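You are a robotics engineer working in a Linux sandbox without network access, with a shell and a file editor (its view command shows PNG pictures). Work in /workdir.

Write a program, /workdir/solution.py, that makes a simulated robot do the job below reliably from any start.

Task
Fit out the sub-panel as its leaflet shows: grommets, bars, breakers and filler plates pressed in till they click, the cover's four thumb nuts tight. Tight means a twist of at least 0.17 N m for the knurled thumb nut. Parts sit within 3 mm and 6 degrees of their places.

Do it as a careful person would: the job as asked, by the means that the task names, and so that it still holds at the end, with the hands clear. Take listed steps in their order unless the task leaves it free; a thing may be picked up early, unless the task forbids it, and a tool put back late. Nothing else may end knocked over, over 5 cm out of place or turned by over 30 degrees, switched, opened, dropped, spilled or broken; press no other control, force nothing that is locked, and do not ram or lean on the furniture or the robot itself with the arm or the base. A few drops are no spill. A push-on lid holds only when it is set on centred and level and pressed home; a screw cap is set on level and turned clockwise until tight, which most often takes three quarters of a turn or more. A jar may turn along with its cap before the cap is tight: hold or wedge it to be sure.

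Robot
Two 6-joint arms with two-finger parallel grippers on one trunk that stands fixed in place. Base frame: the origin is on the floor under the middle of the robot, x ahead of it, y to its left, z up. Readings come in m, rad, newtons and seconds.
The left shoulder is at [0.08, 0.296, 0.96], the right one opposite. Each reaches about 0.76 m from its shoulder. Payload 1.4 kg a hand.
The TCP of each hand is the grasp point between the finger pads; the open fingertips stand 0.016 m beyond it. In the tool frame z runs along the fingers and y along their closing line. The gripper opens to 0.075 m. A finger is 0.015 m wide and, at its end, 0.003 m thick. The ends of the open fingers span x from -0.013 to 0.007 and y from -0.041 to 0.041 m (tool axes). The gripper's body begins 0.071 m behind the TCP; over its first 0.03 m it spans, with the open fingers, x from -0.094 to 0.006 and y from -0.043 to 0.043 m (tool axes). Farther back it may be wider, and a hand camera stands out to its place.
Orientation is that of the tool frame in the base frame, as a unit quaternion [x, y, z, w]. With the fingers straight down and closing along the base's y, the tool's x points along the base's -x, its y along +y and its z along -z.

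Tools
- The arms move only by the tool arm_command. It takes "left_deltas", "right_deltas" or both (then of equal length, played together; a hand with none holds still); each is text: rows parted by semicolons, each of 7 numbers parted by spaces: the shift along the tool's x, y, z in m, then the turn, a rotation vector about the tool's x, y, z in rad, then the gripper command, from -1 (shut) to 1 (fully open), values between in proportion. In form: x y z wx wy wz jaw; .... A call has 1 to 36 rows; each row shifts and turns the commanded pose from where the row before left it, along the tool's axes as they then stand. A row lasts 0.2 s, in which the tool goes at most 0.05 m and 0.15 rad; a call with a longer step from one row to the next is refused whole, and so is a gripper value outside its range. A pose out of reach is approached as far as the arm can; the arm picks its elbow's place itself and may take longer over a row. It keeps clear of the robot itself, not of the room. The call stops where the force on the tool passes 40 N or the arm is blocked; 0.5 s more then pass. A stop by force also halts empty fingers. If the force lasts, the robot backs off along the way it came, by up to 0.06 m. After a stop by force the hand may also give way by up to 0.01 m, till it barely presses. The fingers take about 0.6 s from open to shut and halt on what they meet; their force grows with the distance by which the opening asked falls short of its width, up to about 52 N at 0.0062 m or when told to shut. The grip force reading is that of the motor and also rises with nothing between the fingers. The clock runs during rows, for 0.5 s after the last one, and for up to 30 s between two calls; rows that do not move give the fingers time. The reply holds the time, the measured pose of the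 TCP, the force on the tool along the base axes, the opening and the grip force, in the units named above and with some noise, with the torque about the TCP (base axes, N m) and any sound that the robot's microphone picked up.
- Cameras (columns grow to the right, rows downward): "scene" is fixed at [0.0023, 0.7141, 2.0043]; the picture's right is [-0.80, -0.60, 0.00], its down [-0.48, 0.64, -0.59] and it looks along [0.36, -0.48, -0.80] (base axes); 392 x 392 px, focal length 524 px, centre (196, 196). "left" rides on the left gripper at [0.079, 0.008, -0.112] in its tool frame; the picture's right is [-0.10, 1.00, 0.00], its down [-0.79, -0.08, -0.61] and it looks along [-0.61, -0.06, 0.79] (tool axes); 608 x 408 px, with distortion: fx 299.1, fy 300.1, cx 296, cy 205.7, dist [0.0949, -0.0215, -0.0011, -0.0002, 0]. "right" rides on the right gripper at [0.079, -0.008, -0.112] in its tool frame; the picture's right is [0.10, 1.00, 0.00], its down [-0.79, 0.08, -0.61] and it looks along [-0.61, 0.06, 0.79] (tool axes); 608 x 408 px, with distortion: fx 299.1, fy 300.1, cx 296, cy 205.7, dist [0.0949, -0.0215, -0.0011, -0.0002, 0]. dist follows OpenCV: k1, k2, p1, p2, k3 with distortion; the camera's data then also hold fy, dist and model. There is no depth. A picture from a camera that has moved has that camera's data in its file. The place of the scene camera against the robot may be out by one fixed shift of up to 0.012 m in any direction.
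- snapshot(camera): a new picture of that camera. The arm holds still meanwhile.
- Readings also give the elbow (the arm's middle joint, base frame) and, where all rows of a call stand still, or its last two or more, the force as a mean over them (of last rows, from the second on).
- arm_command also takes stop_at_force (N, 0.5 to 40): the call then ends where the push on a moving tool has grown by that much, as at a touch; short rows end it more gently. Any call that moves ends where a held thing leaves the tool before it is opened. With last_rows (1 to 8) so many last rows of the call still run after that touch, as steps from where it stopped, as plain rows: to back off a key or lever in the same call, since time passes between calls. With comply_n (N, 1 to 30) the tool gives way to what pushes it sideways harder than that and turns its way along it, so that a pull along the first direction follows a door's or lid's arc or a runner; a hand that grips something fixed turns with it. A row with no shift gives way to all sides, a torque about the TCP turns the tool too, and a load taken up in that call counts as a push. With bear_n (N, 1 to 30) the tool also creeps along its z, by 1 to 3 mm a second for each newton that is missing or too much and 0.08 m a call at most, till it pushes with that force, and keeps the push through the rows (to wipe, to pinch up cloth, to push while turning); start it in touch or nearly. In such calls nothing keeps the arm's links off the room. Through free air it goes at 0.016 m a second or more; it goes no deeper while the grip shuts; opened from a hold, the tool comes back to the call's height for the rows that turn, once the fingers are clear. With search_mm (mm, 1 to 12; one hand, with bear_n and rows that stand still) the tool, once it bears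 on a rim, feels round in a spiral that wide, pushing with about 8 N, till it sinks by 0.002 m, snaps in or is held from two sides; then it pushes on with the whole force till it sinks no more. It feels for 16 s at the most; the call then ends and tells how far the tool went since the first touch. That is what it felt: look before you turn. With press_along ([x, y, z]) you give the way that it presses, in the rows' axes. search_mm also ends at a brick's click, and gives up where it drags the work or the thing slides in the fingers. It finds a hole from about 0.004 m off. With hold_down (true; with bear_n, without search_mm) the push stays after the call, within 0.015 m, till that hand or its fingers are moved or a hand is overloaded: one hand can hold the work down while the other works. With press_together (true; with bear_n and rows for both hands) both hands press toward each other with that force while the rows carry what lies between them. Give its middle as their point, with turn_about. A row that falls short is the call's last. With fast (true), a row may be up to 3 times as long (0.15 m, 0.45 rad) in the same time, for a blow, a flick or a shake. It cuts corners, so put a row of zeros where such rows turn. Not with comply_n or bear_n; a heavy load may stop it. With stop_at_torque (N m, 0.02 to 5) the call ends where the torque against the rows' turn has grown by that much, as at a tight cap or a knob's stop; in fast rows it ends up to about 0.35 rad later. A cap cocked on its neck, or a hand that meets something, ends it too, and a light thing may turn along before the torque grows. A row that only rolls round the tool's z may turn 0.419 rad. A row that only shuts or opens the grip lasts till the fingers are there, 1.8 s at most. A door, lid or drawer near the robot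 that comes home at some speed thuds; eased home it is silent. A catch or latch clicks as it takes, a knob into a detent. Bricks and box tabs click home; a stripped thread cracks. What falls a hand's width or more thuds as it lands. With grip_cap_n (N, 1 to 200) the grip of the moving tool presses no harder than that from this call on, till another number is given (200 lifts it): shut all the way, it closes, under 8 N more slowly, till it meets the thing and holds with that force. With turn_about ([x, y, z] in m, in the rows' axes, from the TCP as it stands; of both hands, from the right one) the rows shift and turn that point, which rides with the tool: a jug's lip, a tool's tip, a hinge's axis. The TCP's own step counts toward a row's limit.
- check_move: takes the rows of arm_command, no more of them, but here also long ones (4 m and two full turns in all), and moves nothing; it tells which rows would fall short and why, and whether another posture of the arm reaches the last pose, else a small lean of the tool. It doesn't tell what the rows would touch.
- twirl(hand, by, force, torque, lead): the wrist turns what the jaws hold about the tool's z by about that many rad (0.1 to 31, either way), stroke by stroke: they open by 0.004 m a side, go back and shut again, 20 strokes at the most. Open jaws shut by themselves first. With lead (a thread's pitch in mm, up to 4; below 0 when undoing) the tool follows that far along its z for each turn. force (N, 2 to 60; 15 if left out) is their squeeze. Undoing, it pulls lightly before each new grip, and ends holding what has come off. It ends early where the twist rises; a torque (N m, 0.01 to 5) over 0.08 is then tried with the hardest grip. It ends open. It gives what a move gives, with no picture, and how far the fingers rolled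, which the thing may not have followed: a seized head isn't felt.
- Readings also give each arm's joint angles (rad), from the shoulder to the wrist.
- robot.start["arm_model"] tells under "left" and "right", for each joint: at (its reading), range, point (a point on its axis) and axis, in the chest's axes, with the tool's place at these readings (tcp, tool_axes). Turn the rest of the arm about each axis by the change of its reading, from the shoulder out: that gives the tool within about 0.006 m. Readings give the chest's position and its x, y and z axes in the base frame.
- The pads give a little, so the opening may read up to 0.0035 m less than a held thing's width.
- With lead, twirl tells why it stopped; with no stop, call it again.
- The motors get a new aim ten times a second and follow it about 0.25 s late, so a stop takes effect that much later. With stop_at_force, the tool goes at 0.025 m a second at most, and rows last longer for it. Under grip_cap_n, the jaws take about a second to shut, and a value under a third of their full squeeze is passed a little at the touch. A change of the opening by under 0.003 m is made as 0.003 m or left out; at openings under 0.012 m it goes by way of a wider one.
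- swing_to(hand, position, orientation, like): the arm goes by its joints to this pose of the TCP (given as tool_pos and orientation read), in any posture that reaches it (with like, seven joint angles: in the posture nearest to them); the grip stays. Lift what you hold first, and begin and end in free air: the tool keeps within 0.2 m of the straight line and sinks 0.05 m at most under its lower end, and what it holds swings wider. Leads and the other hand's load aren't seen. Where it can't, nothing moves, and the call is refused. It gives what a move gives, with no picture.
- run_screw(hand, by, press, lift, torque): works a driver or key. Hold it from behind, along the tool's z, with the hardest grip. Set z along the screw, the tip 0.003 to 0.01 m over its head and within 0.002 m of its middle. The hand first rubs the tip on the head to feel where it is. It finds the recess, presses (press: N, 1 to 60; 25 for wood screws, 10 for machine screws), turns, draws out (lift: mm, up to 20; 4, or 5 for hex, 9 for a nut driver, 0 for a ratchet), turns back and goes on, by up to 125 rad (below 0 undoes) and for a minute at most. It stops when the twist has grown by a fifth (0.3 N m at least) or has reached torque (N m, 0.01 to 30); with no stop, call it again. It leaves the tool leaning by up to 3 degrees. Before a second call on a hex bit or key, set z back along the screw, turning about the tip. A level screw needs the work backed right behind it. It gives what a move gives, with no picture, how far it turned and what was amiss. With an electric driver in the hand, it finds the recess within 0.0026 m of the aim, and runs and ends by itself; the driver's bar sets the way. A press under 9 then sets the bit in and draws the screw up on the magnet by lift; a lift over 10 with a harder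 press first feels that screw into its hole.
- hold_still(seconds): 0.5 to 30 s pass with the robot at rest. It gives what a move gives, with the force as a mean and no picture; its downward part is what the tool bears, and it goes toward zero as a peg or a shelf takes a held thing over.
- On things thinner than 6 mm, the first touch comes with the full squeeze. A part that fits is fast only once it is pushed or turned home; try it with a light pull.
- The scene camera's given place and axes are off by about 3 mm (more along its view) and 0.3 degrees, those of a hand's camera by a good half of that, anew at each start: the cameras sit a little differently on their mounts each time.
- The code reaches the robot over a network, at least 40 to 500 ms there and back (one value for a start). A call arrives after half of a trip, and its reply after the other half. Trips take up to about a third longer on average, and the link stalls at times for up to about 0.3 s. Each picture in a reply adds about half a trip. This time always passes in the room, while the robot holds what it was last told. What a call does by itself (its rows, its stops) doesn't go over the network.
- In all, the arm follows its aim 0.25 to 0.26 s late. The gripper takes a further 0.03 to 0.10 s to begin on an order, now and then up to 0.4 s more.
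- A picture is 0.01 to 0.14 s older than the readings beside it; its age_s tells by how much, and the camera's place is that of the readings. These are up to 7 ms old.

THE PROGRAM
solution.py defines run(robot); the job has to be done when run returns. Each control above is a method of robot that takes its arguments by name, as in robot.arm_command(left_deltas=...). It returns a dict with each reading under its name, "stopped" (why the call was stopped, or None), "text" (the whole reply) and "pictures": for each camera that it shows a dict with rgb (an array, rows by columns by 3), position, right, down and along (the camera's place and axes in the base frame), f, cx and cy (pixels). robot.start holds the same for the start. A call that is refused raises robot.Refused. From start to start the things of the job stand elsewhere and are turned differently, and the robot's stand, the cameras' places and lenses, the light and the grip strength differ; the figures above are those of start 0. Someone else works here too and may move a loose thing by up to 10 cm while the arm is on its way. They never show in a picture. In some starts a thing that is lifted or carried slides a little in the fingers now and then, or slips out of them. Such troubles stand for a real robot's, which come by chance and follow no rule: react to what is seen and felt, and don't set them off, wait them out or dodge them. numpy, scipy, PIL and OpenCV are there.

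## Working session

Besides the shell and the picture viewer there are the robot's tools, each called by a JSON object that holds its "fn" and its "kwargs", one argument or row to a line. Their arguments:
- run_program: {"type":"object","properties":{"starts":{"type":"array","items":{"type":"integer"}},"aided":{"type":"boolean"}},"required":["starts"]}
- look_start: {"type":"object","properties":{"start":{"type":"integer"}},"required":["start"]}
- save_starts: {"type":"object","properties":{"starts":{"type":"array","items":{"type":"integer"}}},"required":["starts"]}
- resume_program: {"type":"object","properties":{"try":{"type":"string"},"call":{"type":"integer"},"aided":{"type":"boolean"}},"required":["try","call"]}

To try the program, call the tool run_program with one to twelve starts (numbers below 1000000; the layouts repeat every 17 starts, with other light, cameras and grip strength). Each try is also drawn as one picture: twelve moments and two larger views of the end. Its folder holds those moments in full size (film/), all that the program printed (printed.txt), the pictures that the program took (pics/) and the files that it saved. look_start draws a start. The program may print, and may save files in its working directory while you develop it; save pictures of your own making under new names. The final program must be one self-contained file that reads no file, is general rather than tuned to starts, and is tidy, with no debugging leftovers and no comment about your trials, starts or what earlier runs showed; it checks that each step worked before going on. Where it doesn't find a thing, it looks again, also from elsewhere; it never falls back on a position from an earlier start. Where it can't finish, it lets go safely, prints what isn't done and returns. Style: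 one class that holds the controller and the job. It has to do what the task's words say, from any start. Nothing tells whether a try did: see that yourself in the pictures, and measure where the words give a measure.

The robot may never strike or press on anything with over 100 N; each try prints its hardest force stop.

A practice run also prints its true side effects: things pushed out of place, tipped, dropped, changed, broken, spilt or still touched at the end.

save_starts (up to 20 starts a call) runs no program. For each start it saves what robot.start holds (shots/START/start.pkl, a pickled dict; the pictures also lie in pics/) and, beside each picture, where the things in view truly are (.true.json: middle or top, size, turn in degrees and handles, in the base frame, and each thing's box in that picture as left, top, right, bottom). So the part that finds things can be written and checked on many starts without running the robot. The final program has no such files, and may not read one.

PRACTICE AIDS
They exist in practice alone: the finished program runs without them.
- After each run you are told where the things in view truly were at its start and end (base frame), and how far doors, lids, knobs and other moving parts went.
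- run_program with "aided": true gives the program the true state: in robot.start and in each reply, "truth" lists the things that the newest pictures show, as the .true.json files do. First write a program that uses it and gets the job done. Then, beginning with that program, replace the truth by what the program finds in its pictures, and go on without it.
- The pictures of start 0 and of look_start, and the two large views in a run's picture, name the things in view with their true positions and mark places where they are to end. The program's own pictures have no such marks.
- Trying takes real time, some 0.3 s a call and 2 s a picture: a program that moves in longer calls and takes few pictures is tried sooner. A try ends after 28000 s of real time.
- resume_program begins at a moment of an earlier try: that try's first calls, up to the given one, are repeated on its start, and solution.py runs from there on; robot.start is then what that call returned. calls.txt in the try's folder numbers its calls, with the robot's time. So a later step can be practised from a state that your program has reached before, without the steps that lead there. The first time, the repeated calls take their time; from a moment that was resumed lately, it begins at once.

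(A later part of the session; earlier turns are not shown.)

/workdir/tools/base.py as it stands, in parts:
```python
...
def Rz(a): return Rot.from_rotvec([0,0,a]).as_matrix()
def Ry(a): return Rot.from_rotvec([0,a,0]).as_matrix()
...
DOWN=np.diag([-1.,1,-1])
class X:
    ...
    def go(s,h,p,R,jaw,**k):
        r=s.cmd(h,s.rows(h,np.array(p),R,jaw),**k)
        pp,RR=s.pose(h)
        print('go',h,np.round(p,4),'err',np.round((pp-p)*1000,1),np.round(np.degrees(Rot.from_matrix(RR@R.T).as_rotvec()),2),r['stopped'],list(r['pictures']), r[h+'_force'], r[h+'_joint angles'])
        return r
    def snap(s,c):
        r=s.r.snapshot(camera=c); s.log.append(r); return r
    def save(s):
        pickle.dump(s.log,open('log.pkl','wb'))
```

{"fn": "run_program", "kwargs": {
  "starts": [0],
  "aided": true
}}

```text
start 0: the program ran to its end; ended at 12 s after 12 calls; force stops 0; side effects: none; picture: runs/003_start0/film.png
truly, at the start (base frame, m): panel cover middle [0.537, -0.443, 0.751], turned -25.0 degrees; cable grommet middle [0.719, 0.04, 0.75], turned -68.0 degrees; cable grommet middle [0.372, 0.213, 0.75], turned 136.0 degrees; cable grommet middle [0.385, -0.12, 0.75], turned 62.0 degrees; neutral bar middle [0.448, 0.191, 0.748], turned -132.0 degrees; ground bar middle [0.44, 0.324, 0.751], turned -96.0 degrees; twenty amp breaker middle [0.617, 0.151, 0.752], turned 1.0 degrees; fifteen amp breaker middle [0.733, 0.221, 0.752], turned 177.0 degrees; fifteen amp breaker middle [0.639, 0.229, 0.752], turned -16.0 degrees; twenty amp breaker middle [0.664, 0.404, 0.752], turned 66.0 degrees; fifteen amp breaker middle [0.499, 0.117, 0.777], turned -83.0 degrees; twenty amp breaker middle [0.54, 0.21, 0.777], turned -90.0 degrees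; thirty amp breaker middle [0.532, 0.294, 0.777], turned -89.0 degrees; knurled thumb nut middle [0.429, -0.179, 0.747], turned 51.0 degrees; knurled thumb nut middle [0.413, 0.03, 0.747], turned -26.0 degrees; knurled thumb nut middle [0.432, -0.018, 0.747], turned 163.0 degrees
truly, at the end (base frame, m): panel cover middle [0.537, -0.443, 0.751], turned -25.0 degrees; cable grommet middle [0.719, 0.04, 0.75], turned -68.0 degrees; cable grommet middle [0.372, 0.213, 0.75], turned 136.0 degrees; cable grommet middle [0.385, -0.12, 0.75], turned 62.0 degrees; neutral bar middle [0.448, 0.191, 0.748], turned -132.0 degrees; ground bar middle [0.44, 0.324, 0.751], turned -96.0 degrees; twenty amp breaker middle [0.617, 0.151, 0.752], turned 1.0 degrees; fifteen amp breaker middle [0.733, 0.221, 0.752], turned 177.0 degrees; fifteen amp breaker middle [0.639, 0.229, 0.752], turned -16.0 degrees; twenty amp breaker middle [0.664, 0.404, 0.752], turned 66.0 degrees; fifteen amp breaker middle [0.499, 0.117, 0.777], turned -83.0 degrees; twenty amp breaker middle [0.54, 0.21, 0.777], turned -90.0 degrees; thirty amp breaker middle [0.532, 0.294, 0.777], turned -89.0 degrees; knurled thumb nut middle [0.429, -0.179, 0.747], turned 51.0 degrees; knurled thumb nut middle [0.413, 0.03, 0.747], turned -26.0 degrees; knurled thumb nut middle [0.432, -0.018, 0.747], turned 163.0 degrees
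.0, 'tilt': 0, 'foot_top_z': [0.74, 0.815]}, {'name': 'twenty amp breaker', 'centre': [0.54, 0.21, 0.777], 'size': [0.025, 0.074, 0.075], 'yaw': -90.0, 'tilt': 0, 'foot_top_z': [0.74, 0.815]}, {'name': 'thirty amp breaker', 'centre': [0.532, 0.294, 0.777], 'size': [0.051, 0.074, 0.075], 'yaw': -89.0, 'tilt': 0, 'foot_top_z': [0.74, 0.815]}, {'name': 'knurled thumb nut', 'centre': [0.429, -0.179, 0.747], 'size': [0.024, 0.024, 0.015], 'yaw': 51.0, 'tilt': 0, 'foot_top_z': [0.74, 0.755]}, {'name': 'knurled thumb nut', 'centre': [0.413, 0.03, 0.747], 'size': [0.024, 0.024, 0.015], 'yaw': -26.0, 'tilt': 0, 'foot_top_z': [0.74, 0.755]}, {'name': 'knurled thumb nut', 'centre': [0.432, -0.018, 0.747], 'size': [0.024, 0.024, 0.015], 'yaw': 163.0, 'tilt': 0, 'foot_top_z': [0.74, 0.755]}]
go left [0.35 0.35 1.  ] err [-1.1  0.8  0.6] [ 0.11 -0.46  0.11] None [] [-2.0, -0.9, -0.6] [-0.152, 0.246, 0.0, 1.466, 1.424, 1.571, -0.15]
time: 1.5
left_tool_pos: [0.3489, 0.3508, 1.0006]
left_orientation: [-0.001, 1.0, 0.001, 0.004]
left_force: [-2.0, -0.9, -0.6]
left_moment: [0.06, -0.05, 0.06]
left_width: 0.075
left_grip_force: 0.0
left_joint angles: [-0.152, 0.246, 0.0, 1.466, 1.424, 1.571, -0.15]
left_elbow: [0.1429, 0.313, 1.2158]
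right_tool_pos: [0.2661, -0.058, 1.0022]
right_orientation: [-0.001, 1.0, 0.007, 0.0]
right_force: [-0.7, 0.0, -0.1]
right_moment: [-0.01, 0.02, 0.01]
right_width: 0.075
right_grip_force: 0.1
right_joint angles: [0.764, 0.29, 0.0, 1.405, 1.438, 1.56, 0.763]
right_elbow: [0.1291, -0.2339, 1.2131]
left joints allow a turn about the tool's z of: [1.92, -2.269]
chest position: [-0.0001, 0.0001, 0.96]
chest axes: [[1.0, 0.0, 0.0], [0.0, 1.0, 0.0], [0.0, 0.0, 1.0]]
go right [ 0.45 -0.1   1.  ] err [-89.4  27.7  -0.2] [ 2.06 -2.63  0.  ] None [] [1.4, 1.4, 0.0] [0.581, 0.525, 0.0, 1.072, 1.487, 1.566, 0.581]
taken dict_keys(['stopped', 'text', 'taken', 'truth', 'pictures'])
go right [ 0.56 -0.08  0.98] err [-199.1    7.2   19.4] [  2.07 -19.71  -0.2 ] None [] [-2.9, -0.7, -1.7] [0.579, 0.527, 0.0, 1.072, 1.485, 1.564, 0.578]
go right [ 0.56 -0.08  0.95] err [-86.    8.   17.3] [2.59 4.44 0.51] None [] [-7.3, -3.3, -4.1] [0.482, 0.852, 0.0, 0.648, 1.424, 1.632, 0.473]
go right [ 0.58 -0.2   0.98] err [-17.   -8.6  -9.5] [-2.62  5.65  0.11] None [] [-0.6, -0.7, -1.1] [0.262, 0.635, 0.0, 1.084, 0.906, 1.936, 0.438]
go right [ 0.62 -0.25  1.  ] err [ 0.8 -0.5  1.3] [ 0.19 -0.09  0.23] None [] [4.8, 2.2, 2.0] [0.188, 0.597, 0.0, 1.171, 0.564, 2.016, 0.393]
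```

```bash
cd /workdir; ls -R runs/003_start0; cat runs/003_start0/calls.txt; cat runs/003_start0/pics/*5*.json | head -50
```

```text
runs/003_start0:
calls.txt
film
film.png
log.pkl
pics
printed.txt
solution.py

runs/003_start0/film:
00_0s.png
01_0s.png
02_6s.png
03_6s.png
04_6s.png
05_6s.png
06_11s.png
07_11s.png
08_11s.png
09_11s.png
10_12s.png
11_12s.png

runs/003_start0/pics:
000_left.json
000_left.png
000_right.json
000_right.png
000_scene.json
000_scene.png
003_right.json
003_right.png
005_right.json
005_right.png
008_right.json
008_right.png
010_right.json
010_right.png
012_right.json
012_right.png
013_scene.json
013_scene.png
1 1.5 s arm_command
2 3.1 s arm_command
3 3.4 s snapshot
4 4.5 s arm_command
5 4.7 s snapshot
6 6.5 s arm_command
7 6.7 s snapshot
8 8.9 s arm_command
9 9.1 s snapshot
10 10.7 s arm_command
11 10.9 s snapshot
12 11.4 s snapshot
{"position": [0.2773, -0.0856, 1.1081], "right": [-0.1015, 0.9944, 0.0316], "down": [0.7587, 0.0568, 0.6489], "along": [0.6434, 0.0898, -0.7602], "f": 299.1, "cx": 296.0, "cy": 205.7, "fy": 300.1, "dist": [0.0949, -0.0215, -0.0011, -0.0002, 0], "model": "radial", "age_s": 0.098}
```

View /workdir/runs/003_start0/film.png

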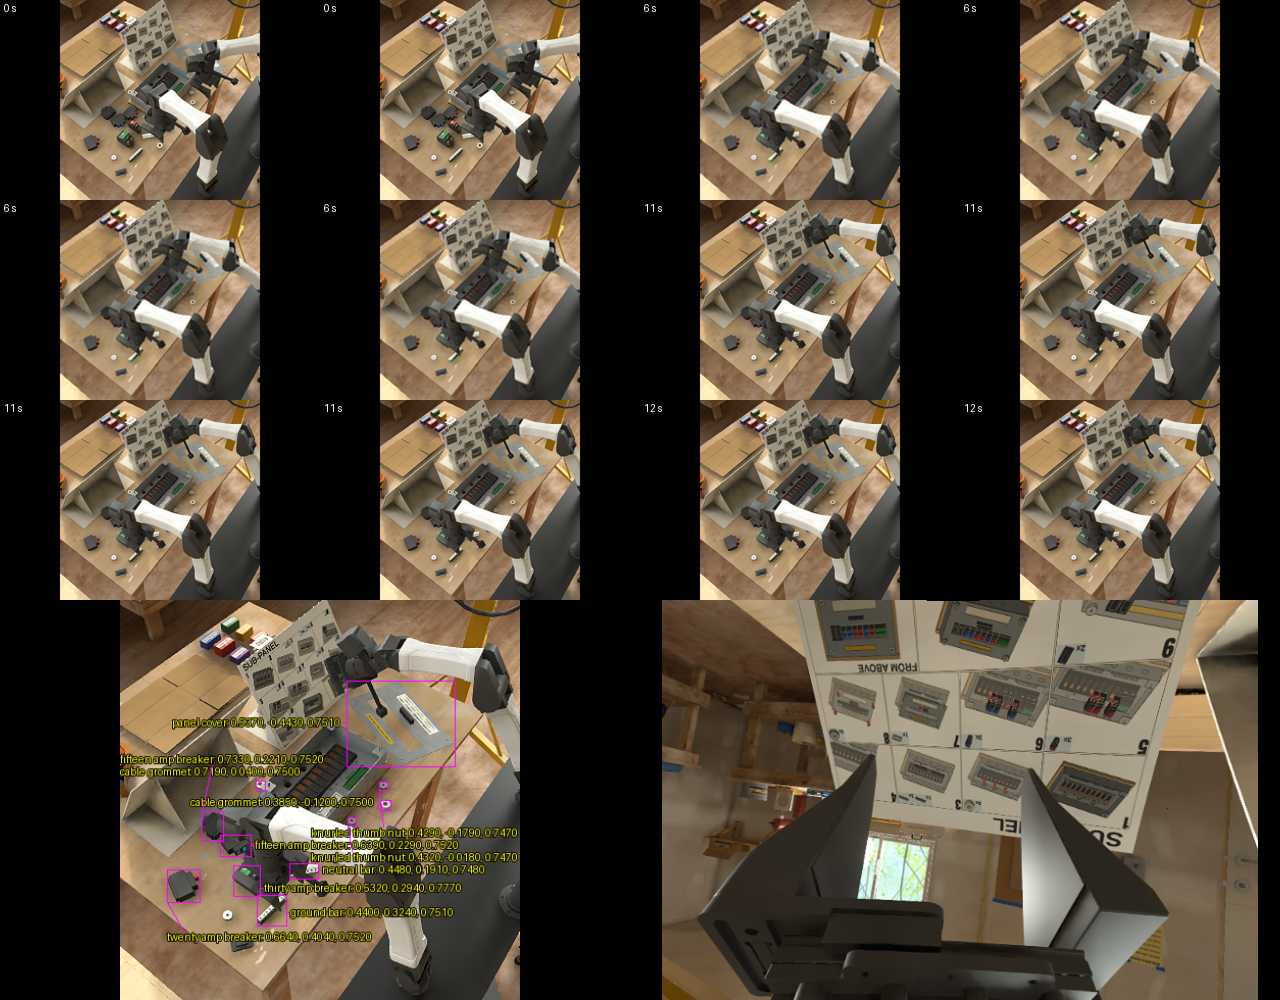

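```bash
cd /workdir; cat > tools/kin.py <<'EOF'
import numpy as np, pickle
from scipy.spatial.transform import Rotation as Rot
def rot(ax,a):
    x,y,z=ax; K=np.array([[0,-z,y],[z,0,-x],[-y,x,0]])
    return np.eye(3)+np.sin(a)*K+(1-np.cos(a))*K@K
class Kin:
    def __init__(s,start,h):
        m=start['arm_model'][h]; s.idx=[0,1,3,4,5,6]
        s.at=np.array(m['at'])[s.idx]; s.rng=np.array(m['range'])[s.idx]
        s.pt=np.array(m['point'])[s.idx]+[0,0,0.96]; ax=np.array(m['axis'])[s.idx]; s.ax=ax/np.linalg.norm(ax,axis=1)[:,None]
        s.tcp=np.array(m['tcp'])+[0,0,0.96]; s.R0=np.array(m['tool_axes']).T
        s.R0=Rot.from_matrix(s.R0).as_matrix()
    def fk(s,q,jac=False):
        R=np.eye(3);t=np.zeros(3);A=[];P=[]
        for i in range(6):
            A.append(R@s.ax[i]);P.append(R@s.pt[i]+t)
            Ri=rot(s.ax[i],q[i]-s.at[i]); t=t+R@(s.pt[i]-Ri@s.pt[i]); R=R@Ri
        p=R@s.tcp+t; Rt=R@s.R0
        if not jac: return p,Rt
        A=np.array(A);P=np.array(P)
        return p,Rt,np.vstack([np.cross(A,p-P).T,A.T]),P
    def ik(s,p,R,q=None,lim=True):
        q=np.array(s.at if q is None else q,float)
        for it in range(60):
            pp,RR,J,_=s.fk(q,True)
            e=np.r_[p-pp,Rot.from_matrix(R@RR.T).as_rotvec()]
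            if np.abs(e).max()<1e-5: break
            dq=J.T@np.linalg.solve(J@J.T+1e-4*np.eye(6),e)
            q=q+dq*min(1,0.4/np.abs(dq).max())
            if lim: q=np.clip(q,s.rng[:,0],s.rng[:,1])
        return q,np.linalg.norm(e[:3]),np.linalg.norm(e[3:])
EOF
cat > /tmp/a.py <<'EOF'
import sys; sys.path.insert(0,'tools')
from kin import *; from base import *
st=pickle.load(open('shots/0/start.pkl','rb'))
k=Kin(st,'left')
np.set_printoptions(precision=3,suppress=True,linewidth=200)
print(k.fk([-0.152, 0.246, 1.466, 1.424, 1.571, -0.15]))
k2=Kin(st,'right'); print(k2.fk([0.188, 0.597, 1.171, 0.564, 2.016, 0.393]))
p,R,J,P=k.fk([0,0,0,0,1.5708,0],True); print(P,p,R)
for tilt in [0,10,20,30,45,60,90]:
  print('tilt',tilt)
  for z in [0.76,0.8,0.84,0.88,0.92,0.96,1.0,1.05]:
    ok=[]
    for r in np.arange(0.1,0.85,0.01):
        q,e,ea=k.ik(np.array([0.06+r,0.3,z]),Ry(-np.radians(tilt))@DOWN,[0,0.5,1.5,1,1.57,0])
        if e<1e-3 and ea<1e-3: ok.append(r)
    print('  z',z,(round(min(ok),2),round(max(ok),2)) if ok else None)
EOF
python3 /tmp/a.py; cat runs/003_start0/printed.txt | tail -8
```

```text
(array([0.349, 0.351, 1.   ]), array([[-1.   , -0.002,  0.006],
       [-0.002,  1.   ,  0.001],
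       [-0.006,  0.001, -1.   ]]))
(array([ 0.621, -0.251,  1.   ]), array([[-0.573,  0.387,  0.722],
       [ 0.243,  0.922, -0.301],
       [-0.783,  0.003, -0.623]]))
[[ 0.06   0.3    0.919]
 [ 0.08   0.3    0.96 ]
 [ 0.08   0.3    1.224]
 [ 0.02   0.3    1.469]
 [-0.02   0.3    1.543]
 [ 0.02   0.3    1.578]] [0.064 0.3   1.709] [[ 1. -0. -0.]
 [ 0.  1.  0.]
 [ 0. -0.  1.]]
tilt 0
  z 0.76 (np.float64(0.1), np.float64(0.49))
  z 0.8 (np.float64(0.1), np.float64(0.48))
  z 0.84 (np.float64(0.1), np.float64(0.47))
  z 0.88 (np.float64(0.1), np.float64(0.46))
  z 0.92 (np.float64(0.1), np.float64(0.44))
  z 0.96 (np.float64(0.1), np.float64(0.4))
  z 1.0 (np.float64(0.1), np.float64(0.35))
  z 1.05 None
tilt 10
  z 0.76 (np.float64(0.1), np.float64(0.53))
  z 0.8 (np.float64(0.1), np.float64(0.52))
  z 0.84 (np.float64(0.1), np.float64(0.52))
  z 0.88 (np.float64(0.1), np.float64(0.5))
  z 0.92 (np.float64(0.1), np.float64(0.49))
  z 0.96 (np.float64(0.1), np.float64(0.46))
  z 1.0 (np.float64(0.1), np.float64(0.43))
  z 1.05 (np.float64(0.15), np.float64(0.36))
tilt 20
  z 0.76 (np.float64(0.14), np.float64(0.57))
  z 0.8 (np.float64(0.1), np.float64(0.57))
  z 0.84 (np.float64(0.1), np.float64(0.56))
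  z 0.88 (np.float64(0.1), np.float64(0.55))
  z 0.92 (np.float64(0.1), np.float64(0.53))
  z 0.96 (np.float64(0.1), np.float64(0.51))
  z 1.0 (np.float64(0.1), np.float64(0.49))
  z 1.05 (np.float64(0.11), np.float64(0.44))
tilt 30
  z 0.76 (np.float64(0.19), np.float64(0.61))
  z 0.8 (np.float64(0.15), np.float64(0.61))
  z 0.84 (np.float64(0.1), np.float64(0.6))
  z 0.88 (np.float64(0.1), np.float64(0.59))
  z 0.92 (np.float64(0.1), np.float64(0.58))
  z 0.96 (np.float64(0.1), np.float64(0.56))
  z 1.0 (np.float64(0.1), np.float64(0.54))
  z 1.05 (np.float64(0.1), np.float64(0.5))
tilt 45
  z 0.76 (np.float64(0.25), np.float64(0.67))
  z 0.8 (np.float64(0.24), np.float64(0.67))
  z 0.84 (np.float64(0.19), np.float64(0.66))
  z 0.88 (np.float64(0.13), np.float64(0.66))
  z 0.92 (np.float64(0.1), np.float64(0.65))
  z 0.96 (np.float64(0.1), np.float64(0.63))
  z 1.0 (np.float64(0.1), np.float64(0.61))
  z 1.05 (np.float64(0.1), np.float64(0.58))
tilt 60
  z 0.76 (np.float64(0.32), np.float64(0.72))
  z 0.8 (np.float64(0.3), np.float64(0.72))
  z 0.84 (np.float64(0.29), np.float64(0.72))
  z 0.88 (np.float64(0.24), np.float64(0.71))
  z 0.92 (np.float64(0.17), np.float64(0.7))
  z 0.96 (np.float64(0.15), np.float64(0.69))
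  z 1.0 (np.float64(0.11), np.float64(0.68))
  z 1.05 (np.float64(0.1), np.float64(0.65))
tilt 90
  z 0.76 (np.float64(0.58), np.float64(0.75))
  z 0.8 (np.float64(0.57), np.float64(0.76))
  z 0.84 (np.float64(0.54), np.float64(0.77))
  z 0.88 (np.float64(0.5), np.float64(0.77))
  z 0.92 (np.float64(0.43), np.float64(0.77))
  z 0.96 (np.float64(0.34), np.float64(0.77))
  z 1.0 (np.float64(0.24), np.float64(0.77))
  z 1.05 (np.float64(0.22), np.float64(0.75))
chest position: [-0.0001, 0.0001, 0.96]
chest axes: [[1.0, 0.0, 0.0], [0.0, 1.0, 0.0], [0.0, 0.0, 1.0]]
go right [ 0.45 -0.1   1.  ] err [-89.4  27.7  -0.2] [ 2.06 -2.63  0.  ] None [] [1.4, 1.4, 0.0] [0.581, 0.525, 0.0, 1.072, 1.487, 1.566, 0.581]
taken dict_keys(['stopped', 'text', 'taken', 'truth', 'pictures'])
go right [ 0.56 -0.08  0.98] err [-199.1    7.2   19.4] [  2.07 -19.71  -0.2 ] None [] [-2.9, -0.7, -1.7] [0.579, 0.527, 0.0, 1.072, 1.485, 1.564, 0.578]
go right [ 0.56 -0.08  0.95] err [-86.    8.   17.3] [2.59 4.44 0.51] None [] [-7.3, -3.3, -4.1] [0.482, 0.852, 0.0, 0.648, 1.424, 1.632, 0.473]
go right [ 0.58 -0.2   0.98] err [-17.   -8.6  -9.5] [-2.62  5.65  0.11] None [] [-0.6, -0.7, -1.1] [0.262, 0.635, 0.0, 1.084, 0.906, 1.936, 0.438]
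go right [ 0.62 -0.25  1.  ] err [ 0.8 -0.5  1.3] [ 0.19 -0.09  0.23] None [] [4.8, 2.2, 2.0] [0.188, 0.597, 0.0, 1.171, 0.564, 2.016, 0.393]
```

View /workdir/runs/003_start0/pics/010_right.png

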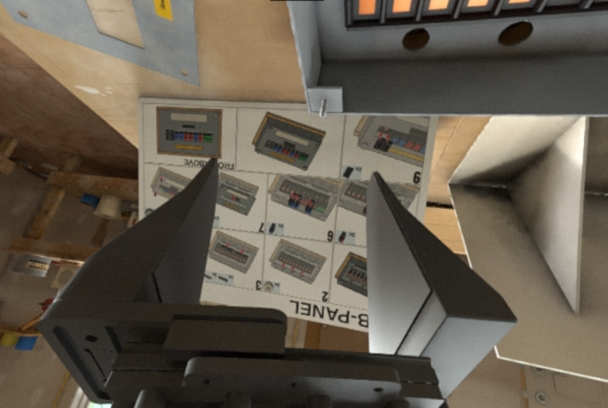

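```bash
cd /workdir; cat >> tools/base.py <<'EOF'
def ray(c,uv):
    uv=np.atleast_2d(np.array(uv,float))
    K=np.array([[c['f'],0,c['cx']],[0,c.get('fy',c['f']),c['cy']],[0,0,1]])
    n=cv2.undistortPoints(uv[:,None],K,np.array(c.get('dist',np.zeros(5)),float))[:,0]
    d=n[:,:1]*np.array(c['right'])+n[:,1:]*np.array(c['down'])+np.array(c['along'])
    return d
def onz(c,uv,z):
    d=ray(c,uv); p=np.array(c['position']); return p+d*((z-p[2])/d[:,2:])
def proj(c,P):
    P=np.atleast_2d(P)-np.array(c['position'])
    z=P@np.array(c['along']); x=P@np.array(c['right'])/z; y=P@np.array(c['down'])/z
    k1,k2,p1,p2,k3=c.get('dist',np.zeros(5)); r2=x*x+y*y; g=1+k1*r2+k2*r2*r2
    xd=x*g+2*p1*x*y+p2*(r2+2*x*x); yd=y*g+p1*(r2+2*y*y)+2*p2*x*y
    return np.c_[c['f']*xd+c['cx'],c.get('fy',c['f'])*yd+c['cy']]
def tri(obs):
    A=np.zeros((3,3));b=np.zeros(3)
    for c,uv in obs:
        d=ray(c,uv)[0];d/=np.linalg.norm(d);M=np.eye(3)-np.outer(d,d);A+=M;b+=M@np.array(c['position'])
    return np.linalg.solve(A,b)
EOF
cat > /tmp/a.py <<'EOF'
import sys; sys.path.insert(0,'tools')
from kin import *; from base import *
np.set_printoptions(precision=3,suppress=True,linewidth=200)
c=json.load(open('shots/0/pics/000_scene.json'))
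print(onz(c,np.array([[478,443],[703,235]])/3,0.74))
h=json.load(open('runs/003_start0/pics/010_right.json'))
print(onz(h,[[141,99],[437,110]],0.74))
print(tri([(c,np.array([350,190])/3),(h,[415,335])]))
print(onz(c,np.array([[415,545],[620,355],[790,430]])/3,0.82))
L=pickle.load(open('runs/003_start0/log.pkl','rb'))
print(L[3]['truth'])
EOF
python3 /tmp/a.py
```

```text
[[ 0.772 -0.121  0.74 ]
 [ 0.765 -0.542  0.74 ]]
[[ 0.792 -0.549  0.74 ]
 [ 0.834 -0.097  0.74 ]]
[ 0.895 -0.11   1.034]
[[ 0.689  0.069  0.82 ]
 [ 0.681 -0.254  0.82 ]
 [ 0.481 -0.271  0.82 ]]
[{'name': 'panel cover', 'centre': [0.537, -0.443, 0.751], 'size': [0.33, 0.21, 0.022], 'yaw': -25.0, 'tilt': 0, 'foot_top_z': [0.74, 0.762]}, {'name': 'cable grommet', 'centre': [0.719, 0.04, 0.75], 'size': [0.027, 0.027, 0.021], 'yaw': -68.0, 'tilt': 0, 'foot_top_z': [0.74, 0.761]}, {'name': 'cable grommet', 'centre': [0.372, 0.213, 0.75], 'size': [0.027, 0.027, 0.021], 'yaw': 136.0, 'tilt': 0, 'foot_top_z': [0.74, 0.761]}, {'name': 'cable grommet', 'centre': [0.385, -0.12, 0.75], 'size': [0.027, 0.027, 0.021], 'yaw': 62.0, 'tilt': 0, 'foot_top_z': [0.74, 0.761]}, {'name': 'neutral bar', 'centre': [0.448, 0.191, 0.748], 'size': [0.09, 0.016, 0.023], 'yaw': -132.0, 'tilt': 90, 'foot_top_z': [0.74, 0.756]}, {'name': 'ground bar', 'centre': [0.44, 0.324, 0.751], 'size': [0.09, 0.016, 0.023], 'yaw': -96.0, 'tilt': 0, 'foot_top_z': [0.74, 0.763]}, {'name': 'twenty amp breaker', 'centre': [0.617, 0.151, 0.752], 'size': [0.025, 0.074, 0.075], 'yaw': 1.0, 'tilt': 90, 'foot_top_z': [0.74, 0.765]}, {'name': 'fifteen amp breaker', 'centre': [0.733, 0.221, 0.752], 'size': [0.025, 0.074, 0.075], 'yaw': 177.0, 'tilt': 90, 'foot_top_z': [0.74, 0.765]}, {'name': 'fifteen amp breaker', 'centre': [0.639, 0.229, 0.752], 'size': [0.025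, 0.074, 0.075], 'yaw': -16.0, 'tilt': 90, 'foot_top_z': [0.74, 0.765]}, {'name': 'twenty amp breaker', 'centre': [0.664, 0.404, 0.752], 'size': [0.025, 0.074, 0.075], 'yaw': 66.0, 'tilt': 90, 'foot_top_z': [0.74, 0.765]}, {'name': 'fifteen amp breaker', 'centre': [0.499, 0.117, 0.777], 'size': [0.025, 0.074, 0.075], 'yaw': -83.0, 'tilt': 0, 'foot_top_z': [0.74, 0.815]}, {'name': 'twenty amp breaker', 'centre': [0.54, 0.21, 0.777], 'size': [0.025, 0.074, 0.075], 'yaw': -90.0, 'tilt': 0, 'foot_top_z': [0.74, 0.815]}, {'name': 'thirty amp breaker', 'centre': [0.532, 0.294, 0.777], 'size': [0.051, 0.074, 0.075], 'yaw': -89.0, 'tilt': 0, 'foot_top_z': [0.74, 0.815]}, {'name': 'knurled thumb nut', 'centre': [0.429, -0.179, 0.747], 'size': [0.024, 0.024, 0.015], 'yaw': 51.0, 'tilt': 0, 'foot_top_z': [0.74, 0.755]}, {'name': 'knurled thumb nut', 'centre': [0.413, 0.03, 0.747], 'size': [0.024, 0.024, 0.015], 'yaw': -26.0, 'tilt': 0, 'foot_top_z': [0.74, 0.755]}, {'name': 'knurled thumb nut', 'centre': [0.432, -0.018, 0.747], 'size': [0.024, 0.024, 0.015], 'yaw': 163.0, 'tilt': 0, 'foot_top_z': [0.74, 0.755]}]
```

View /workdir/runs/003_start0/pics/005_right.png

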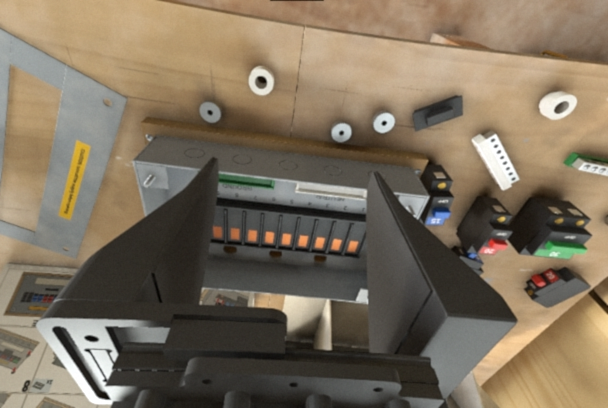

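```bash
cd /workdir; cat tools/base.py > solution.py; cat >> solution.py <<'EOF'
def run(robot):
    x=X(robot)
    r=x.go('left',[0.35,0.35,1.0],DOWN,1)
    r=x.go('right',[0.5,-0.2,1.05],Ry(-0.9)@DOWN,1)
    for p in [[0.70,-0.22,1.08],[0.70,-0.33,1.08],[0.70,-0.43,1.08],[0.72,-0.43,0.99],[0.72,-0.33,0.99],[0.72,-0.22,0.99],[0.74,-0.22,0.9],[0.74,-0.33,0.9],[0.74,-0.46,0.9]]:
        r=x.go('right',p,Ry(-1.05)@DOWN,1)
        x.snap('right')
    r=x.go('right',[0.55,-0.2,1.0],Ry(-0.7)@DOWN,1)
    for p,t in [([0.56,-0.1,0.95],0.5),([0.52,-0.1,0.9],0.25),([0.52,-0.17,0.88],0.2),([0.54,-0.03,0.88],0.4),([0.62,-0.1,0.88],0.6)]:
        r=x.go('right',p,Rz(0.3)@Ry(-t)@Rz(-0.3)@DOWN,1)
        x.snap('right')
    r=x.go('right',[0.5,-0.2,0.95],Ry(-0.3)@DOWN,1)
    r=x.go('right',[0.5,-0.4,0.95],Ry(-0.3)@DOWN,1); x.snap('right')
    for p,t in [([0.5,0.25,0.92],0.2),([0.55,0.25,0.86],0.2),([0.47,0.2,0.84],0.0),([0.47,0.32,0.84],0.0),([0.68,0.22,0.86],0.6)]:
        r=x.go('left',p,Ry(-t)@DOWN,1)
        x.snap('left')
    x.save()
EOF
```

```text
(no output)
```

{"fn": "run_program", "kwargs": {
  "starts": [0]
}}

```text
start 0: the program ran to its end; ended at 52 s after 44 calls; force stops 1, the hardest at 40 N; side effects: none; picture: runs/004_start0/film.png
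truly, at the start (base frame, m): panel cover middle [0.537, -0.443, 0.751], turned -25.0 degrees; cable grommet middle [0.719, 0.04, 0.75], turned -68.0 degrees; cable grommet middle [0.372, 0.213, 0.75], turned 136.0 degrees; cable grommet middle [0.385, -0.12, 0.75], turned 62.0 degrees; neutral bar middle [0.448, 0.191, 0.748], turned -132.0 degrees; ground bar middle [0.44, 0.324, 0.751], turned -96.0 degrees; twenty amp breaker middle [0.617, 0.151, 0.752], turned 1.0 degrees; fifteen amp breaker middle [0.733, 0.221, 0.752], turned 177.0 degrees; fifteen amp breaker middle [0.639, 0.229, 0.752], turned -16.0 degrees; twenty amp breaker middle [0.664, 0.404, 0.752], turned 66.0 degrees; fifteen amp breaker middle [0.499, 0.117, 0.777], turned -83.0 degrees; twenty amp breaker middle [0.54, 0.21, 0.777], turned -90.0 degrees; thirty amp breaker middle [0.532, 0.294, 0.777], turned -89.0 degrees; knurled thumb nut middle [0.429, -0.179, 0.747], turned 51.0 degrees; knurled thumb nut middle [0.413, 0.03, 0.747], turned -26.0 degrees; knurled thumb nut middle [0.432, -0.018, 0.747], turned 163.0 degrees
truly, at the end (base frame, m): panel cover middle [0.537, -0.443, 0.751], turned -25.0 degrees; cable grommet middle [0.719, 0.04, 0.75], turned -68.0 degrees; cable grommet middle [0.372, 0.213, 0.75], turned 136.0 degrees; cable grommet middle [0.385, -0.12, 0.75], turned 62.0 degrees; neutral bar middle [0.448, 0.191, 0.748], turned -132.0 degrees; ground bar middle [0.44, 0.324, 0.751], turned -96.0 degrees; twenty amp breaker middle [0.617, 0.151, 0.752], turned 1.0 degrees; fifteen amp breaker middle [0.733, 0.221, 0.752], turned 177.0 degrees; fifteen amp breaker middle [0.639, 0.229, 0.752], turned -16.0 degrees; twenty amp breaker middle [0.664, 0.404, 0.752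], turned 66.0 degrees; twenty amp breaker middle [0.54, 0.21, 0.777], turned -90.0 degrees; thirty amp breaker middle [0.532, 0.294, 0.777], turned -89.0 degrees; knurled thumb nut middle [0.429, -0.179, 0.747], turned 51.0 degrees; knurled thumb nut middle [0.413, 0.03, 0.747], turned -26.0 degrees; knurled thumb nut middle [0.432, -0.018, 0.747], turned 163.0 degrees; knurled thumb nut middle [0.518, 0.402, 0.747], turned 35.0 degrees
one [] [5.9, -2.5, 1.1] [-0.059, 0.887, 0.0, 0.859, 0.361, 1.508, -0.035]
go right [ 0.72 -0.22  0.99] err [-0.5 -1.  20.6] [ 0.   -2.36  0.  ] None [] [-8.7, -2.2, -2.2] [0.147, 0.873, 0.0, 0.813, 0.37, 1.7, 0.068]
go right [ 0.74 -0.22  0.9 ] err [-2.7  0.6 -2.5] [-0.2   0.83 -0.11] None [] [-9.3, -1.8, -0.7] [0.145, 1.049, 0.0, 0.895, 0.164, 1.7, 0.073]
go right [ 0.74 -0.33  0.9 ] err [ -1.9  -1.1 -19.7] [ 0.34  1.59 -0.6 ] None [] [-2.8, -0.3, -0.8] [-0.054, 1.052, 0.0, 0.949, 0.12, 1.531, -0.017]
go right [ 0.74 -0.46  0.9 ] err [ 5.2 -0.6 24.7] [-0.51 -2.77 -0.03] None [] [-9.1, 3.0, -0.1] [-0.279, 1.162, 0.0, 0.611, 0.286, 1.328, -0.138]
go right [ 0.55 -0.2   1.  ] err [ -2.1  -0.7 -14.3] [0.49 2.55 0.67] None [] [-3.9, -0.5, -3.1] [0.227, 0.454, 0.0, 1.335, 0.707, 1.695, 0.176]
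go right [ 0.56 -0.1   0.95] err [ 1.9 -1.3 13.4] [-0.17 -2.06 -0.32] None [] [-6.4, -2.5, -3.7] [0.363, 0.777, 0.0, 0.86, 0.974, 1.62, 0.353]
go right [ 0.52 -0.1   0.9 ] err [ 0.  -1.3  0.4] [-0.09  0.25 -0.12] None [] [0.3, 0.9, -0.9] [0.382, 0.929, 0.0, 0.778, 1.189, 1.592, 0.382]
go right [ 0.52 -0.17  0.88] err [ -3.8   3.3 -10.2] [-0.63  1.65 -0.01] None [] [5.6, 1.0, -0.4] [0.258, 0.887, 0.0, 0.977, 1.108, 1.564, 0.258]
go right [ 0.54 -0.03  0.88] err [-0.1 -0.4 12.1] [ 1.22 -0.87  0.53] None [] [-5.5, -4.0, -1.2] [0.494, 0.965, 0.0, 0.775, 0.984, 1.632, 0.476]
go right [ 0.62 -0.1   0.88] err [-1.  -2.4  3.5] [-0.42 -0.14 -0.74] None [] [-7.7, -2.0, -0.9] [0.325, 0.979, 0.0, 0.838, 0.724, 1.599, 0.326]
go right [ 0.5  -0.2   0.95] err [  3.4   4.2 -11.4] [0.48 0.39 0.65] None [] [5.0, 1.3, 0.1] [0.23, 0.632, 0.0, 1.145, 1.075, 1.627, 0.213]
go right [ 0.5  -0.4   0.95] err [-3.2 -4.   9.1] [-0.76 -0.87 -0.35] None [] [-6.9, 1.3, -1.9] [-0.234, 0.581, 0.0, 1.147, 1.103, 1.513, -0.222]
go left [0.5  0.25 0.92] err [ 0.3 -0.1  2.8] [-0.23 -0.25 -0.02] None [] [1.8, -0.6, 1.9] [0.11, 0.677, 0.0, 1.129, 1.133, 1.59, 0.106]
go left [0.55 0.25 0.86] err [-0.9 -2.   1.5] [-0.02 -0.13  0.23] None [] [-8.1, 0.6, -1.2] [0.103, 0.949, 0.0, 0.894, 1.098, 1.592, 0.105]
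go left [0.47 0.2  0.84] err [-0.5  4.6 -9.2] [ 0.69  0.92 -0.57] None [] [6.3, -1.4, -0.9] [0.211, 0.876, 0.0, 1.171, 1.114, 1.58, 0.201]
go left [0.47 0.32 0.84] err [-1.5 -2.1 -1.4] [0.   0.34 0.57] None [] [5.9, 0.0, 0.0] [-0.04, 0.805, 0.0, 1.264, 1.077, 1.571, -0.03]
go left [0.68 0.22 0.86] err [-10.6   4.1   5. ] [-0.56  1.13 -0.53] None [] [-2.3, 0.4, 1.0] [0.133, 1.293, 0.0, 0.288, 0.983, 1.63, 0.106]
```

```bash
cd /workdir; head -8 runs/004_start0/printed.txt; cat > tools/mont.py <<'EOF'
import sys, cv2, numpy as np
out=sys.argv[1]; cols=int(sys.argv[2]); sc=float(sys.argv[3]); rot=int(sys.argv[4]); fs=sys.argv[5:]
ims=[]
for f in fs:
    im=cv2.imread(f)
    if rot: im=cv2.rotate(im,cv2.ROTATE_180)
    im=cv2.resize(im,None,fx=sc,fy=sc,interpolation=cv2.INTER_CUBIC if sc>1 else cv2.INTER_AREA)
    cv2.putText(im,'/'.join(f.split('/')[-3::2])[:-4],(3,14),0,0.45,(0,255,255),1)
    ims.append(im)
H=max(i.shape[0] for i in ims);W=max(i.shape[1] for i in ims)
ims=[cv2.copyMakeBorder(i,0,H-i.shape[0],0,W-i.shape[1],0) for i in ims]
while len(ims)%cols: ims.append(np.zeros_like(ims[0]))
cv2.imwrite(out,np.vstack([np.hstack(ims[i:i+cols]) for i in range(0,len(ims),cols)]))
EOF
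ls runs/004_start0/pics/*.png; F=($(ls runs/004_start0/pics/*right.png)); python3 tools/mont.py v/a.png 3 1 1 ${F[@]:1:9}
```

```text
go left [0.35 0.35 1.  ] err [-1.1  0.8  0.6] [ 0.11 -0.46  0.11] None [] [-2.0, -0.9, -0.6] [-0.152, 0.246, 0.0, 1.466, 1.424, 1.571, -0.15]
go right [ 0.5  -0.2   1.05] err [ 0.3  1.1 -0.6] [-0.1   0.13 -0.05] None [] [3.8, 1.9, 1.6] [0.293, 0.091, 0.0, 1.672, 0.504, 1.801, 0.187]
go right [ 0.7  -0.22  1.08] err [-5.   1.6 10.6] [ 0.43 -1.53 -0.28] None [] [-2.7, 0.1, -0.7] [0.159, 0.96, 0.0, 0.3, 0.81, 1.712, 0.084]
go right [ 0.7  -0.33  1.08] err [ 0.9 -1.4  0. ] [-0.45 -0.25 -0.13] None [] [-4.8, 0.1, -2.6] [-0.059, 0.941, 0.0, 0.368, 0.777, 1.524, -0.035]
go right [ 0.7  -0.43  1.08] err [-11.2  79.  -75. ] [ 0.57 10.36 -0.07] stopped in row 3 (right hand): the force on the tool passed its limit at 40 N (the readings are from after the stop); the commanded pose is now the measured one [] [2.7, 0.1, 0.4] [-0.098, 0.986, 0.0, 0.466, 0.822, 1.491, -0.056]
go right [ 0.72 -0.43  0.99] err [ 3.6  0.6 18.9] [-0.4  -2.51 -0.23] None [] [-3.2, 0.4, 0.1] [-0.236, 0.977, 0.0, 0.63, 0.45, 1.368, -0.113]
go right [ 0.72 -0.33  0.99] err [-0.2  0.1 -7.3] [0.11 0.83 0.73] None [] [5.9, -2.5, 1.1] [-0.059, 0.887, 0.0, 0.859, 0.361, 1.508, -0.035]
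go right [ 0.72 -0.22  0.99] err [-0.5 -1.  20.6] [ 0.   -2.36  0.  ] None [] [-8.7, -2.2, -2.2] [0.147, 0.873, 0.0, 0.813, 0.37, 1.7, 0.068]
runs/004_start0/pics/000_left.png
runs/004_start0/pics/000_right.png
runs/004_start0/pics/000_scene.png
runs/004_start0/pics/005_right.png
runs/004_start0/pics/007_right.png
runs/004_start0/pics/009_right.png
runs/004_start0/pics/012_right.png
runs/004_start0/pics/014_right.png
runs/004_start0/pics/016_right.png
runs/004_start0/pics/019_right.png
runs/004_start0/pics/021_right.png
runs/004_start0/pics/023_right.png
runs/004_start0/pics/027_right.png
runs/004_start0/pics/029_right.png
runs/004_start0/pics/032_right.png
runs/004_start0/pics/034_right.png
runs/004_start0/pics/036_right.png
runs/004_start0/pics/040_right.png
runs/004_start0/pics/042_left.png
runs/004_start0/pics/045_left.png
runs/004_start0/pics/047_left.png
runs/004_start0/pics/050_left.png
runs/004_start0/pics/052_left.png
```

View /workdir/v/a.png

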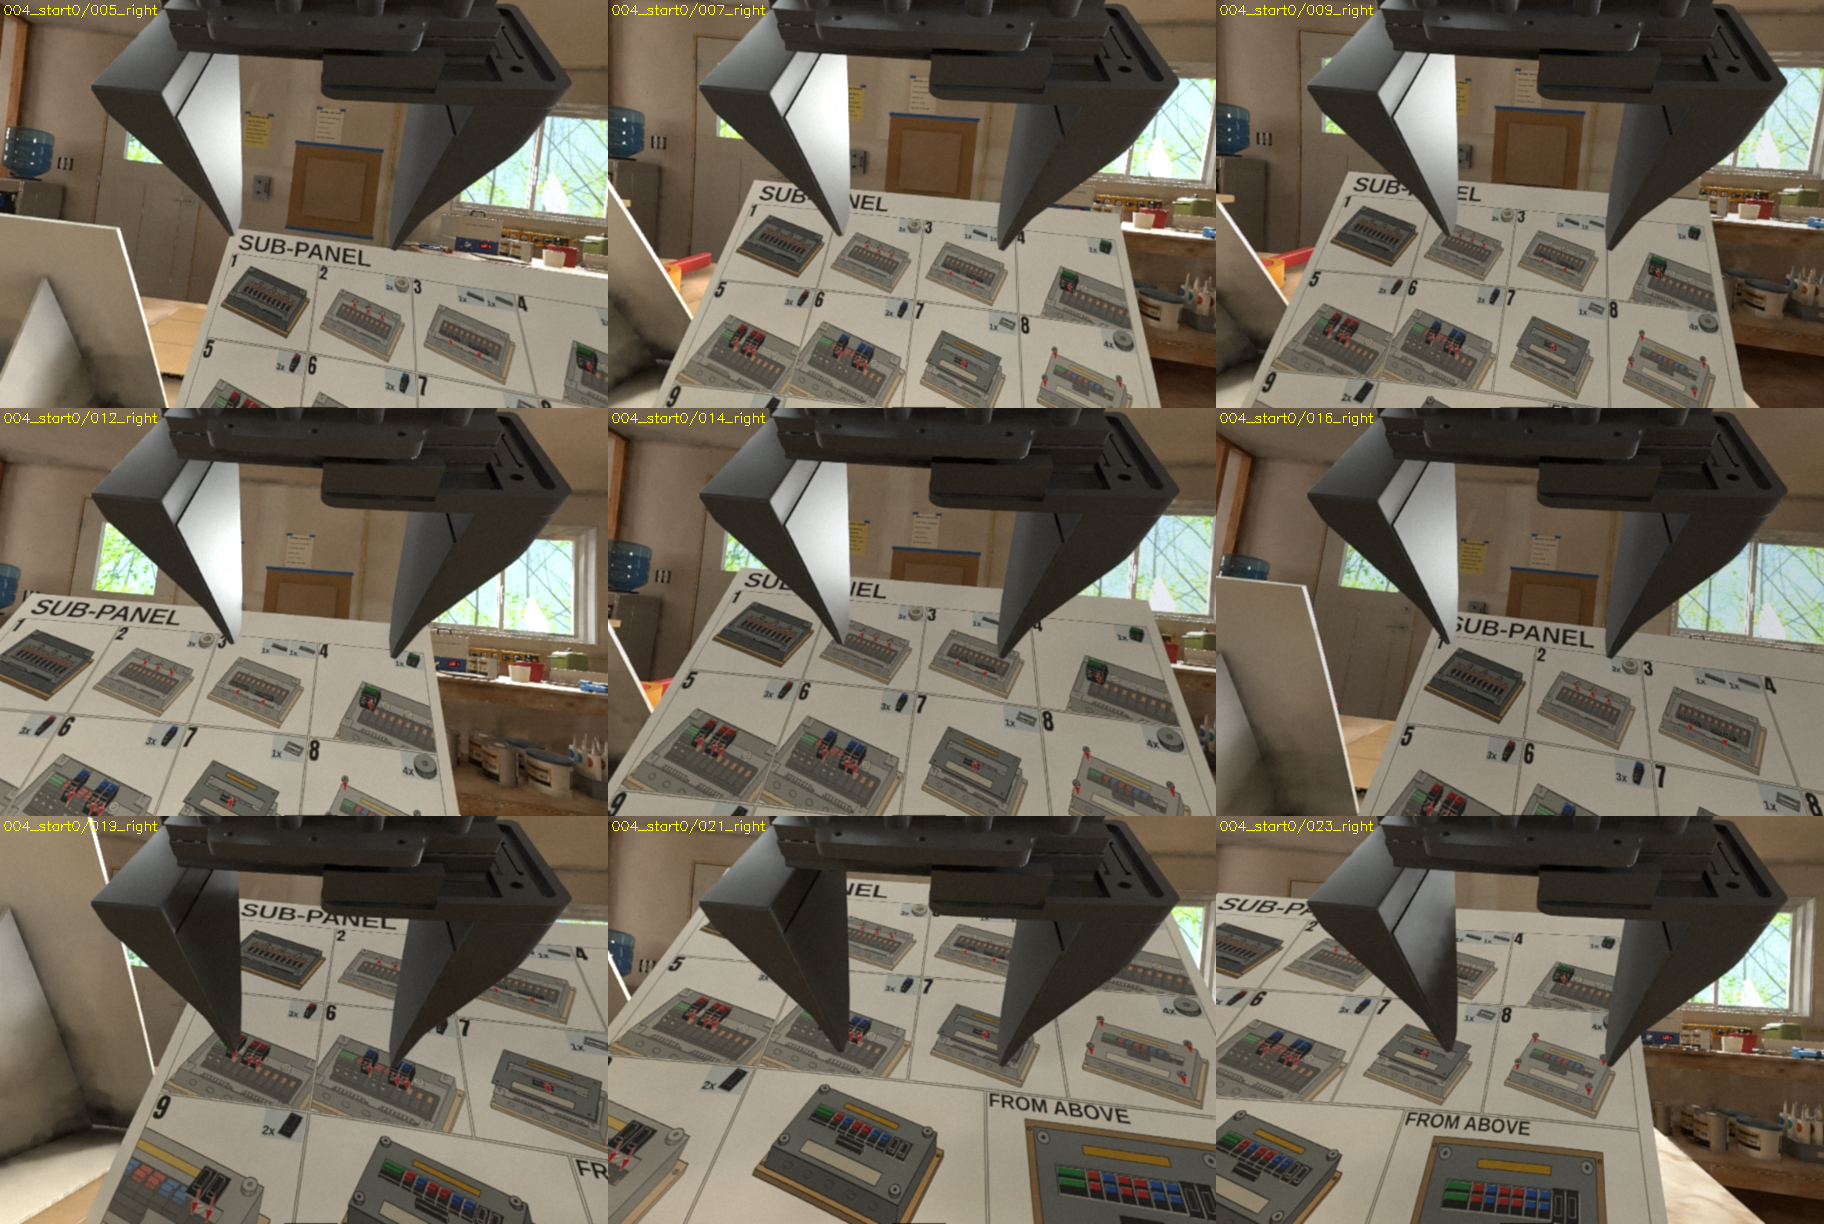

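```bash
cd /workdir; P=runs/004_start0/pics; python3 tools/mont.py v/a.png 2 1.5 1 $P/027_right.png $P/029_right.png $P/032_right.png $P/034_right.png $P/036_right.png $P/040_right.png;  python3 tools/mont.py v/b.png 2 1.5 1 $P/042_left.png $P/045_left.png $P/047_left.png $P/050_left.png $P/052_left.png
```

```text
(no output)
```

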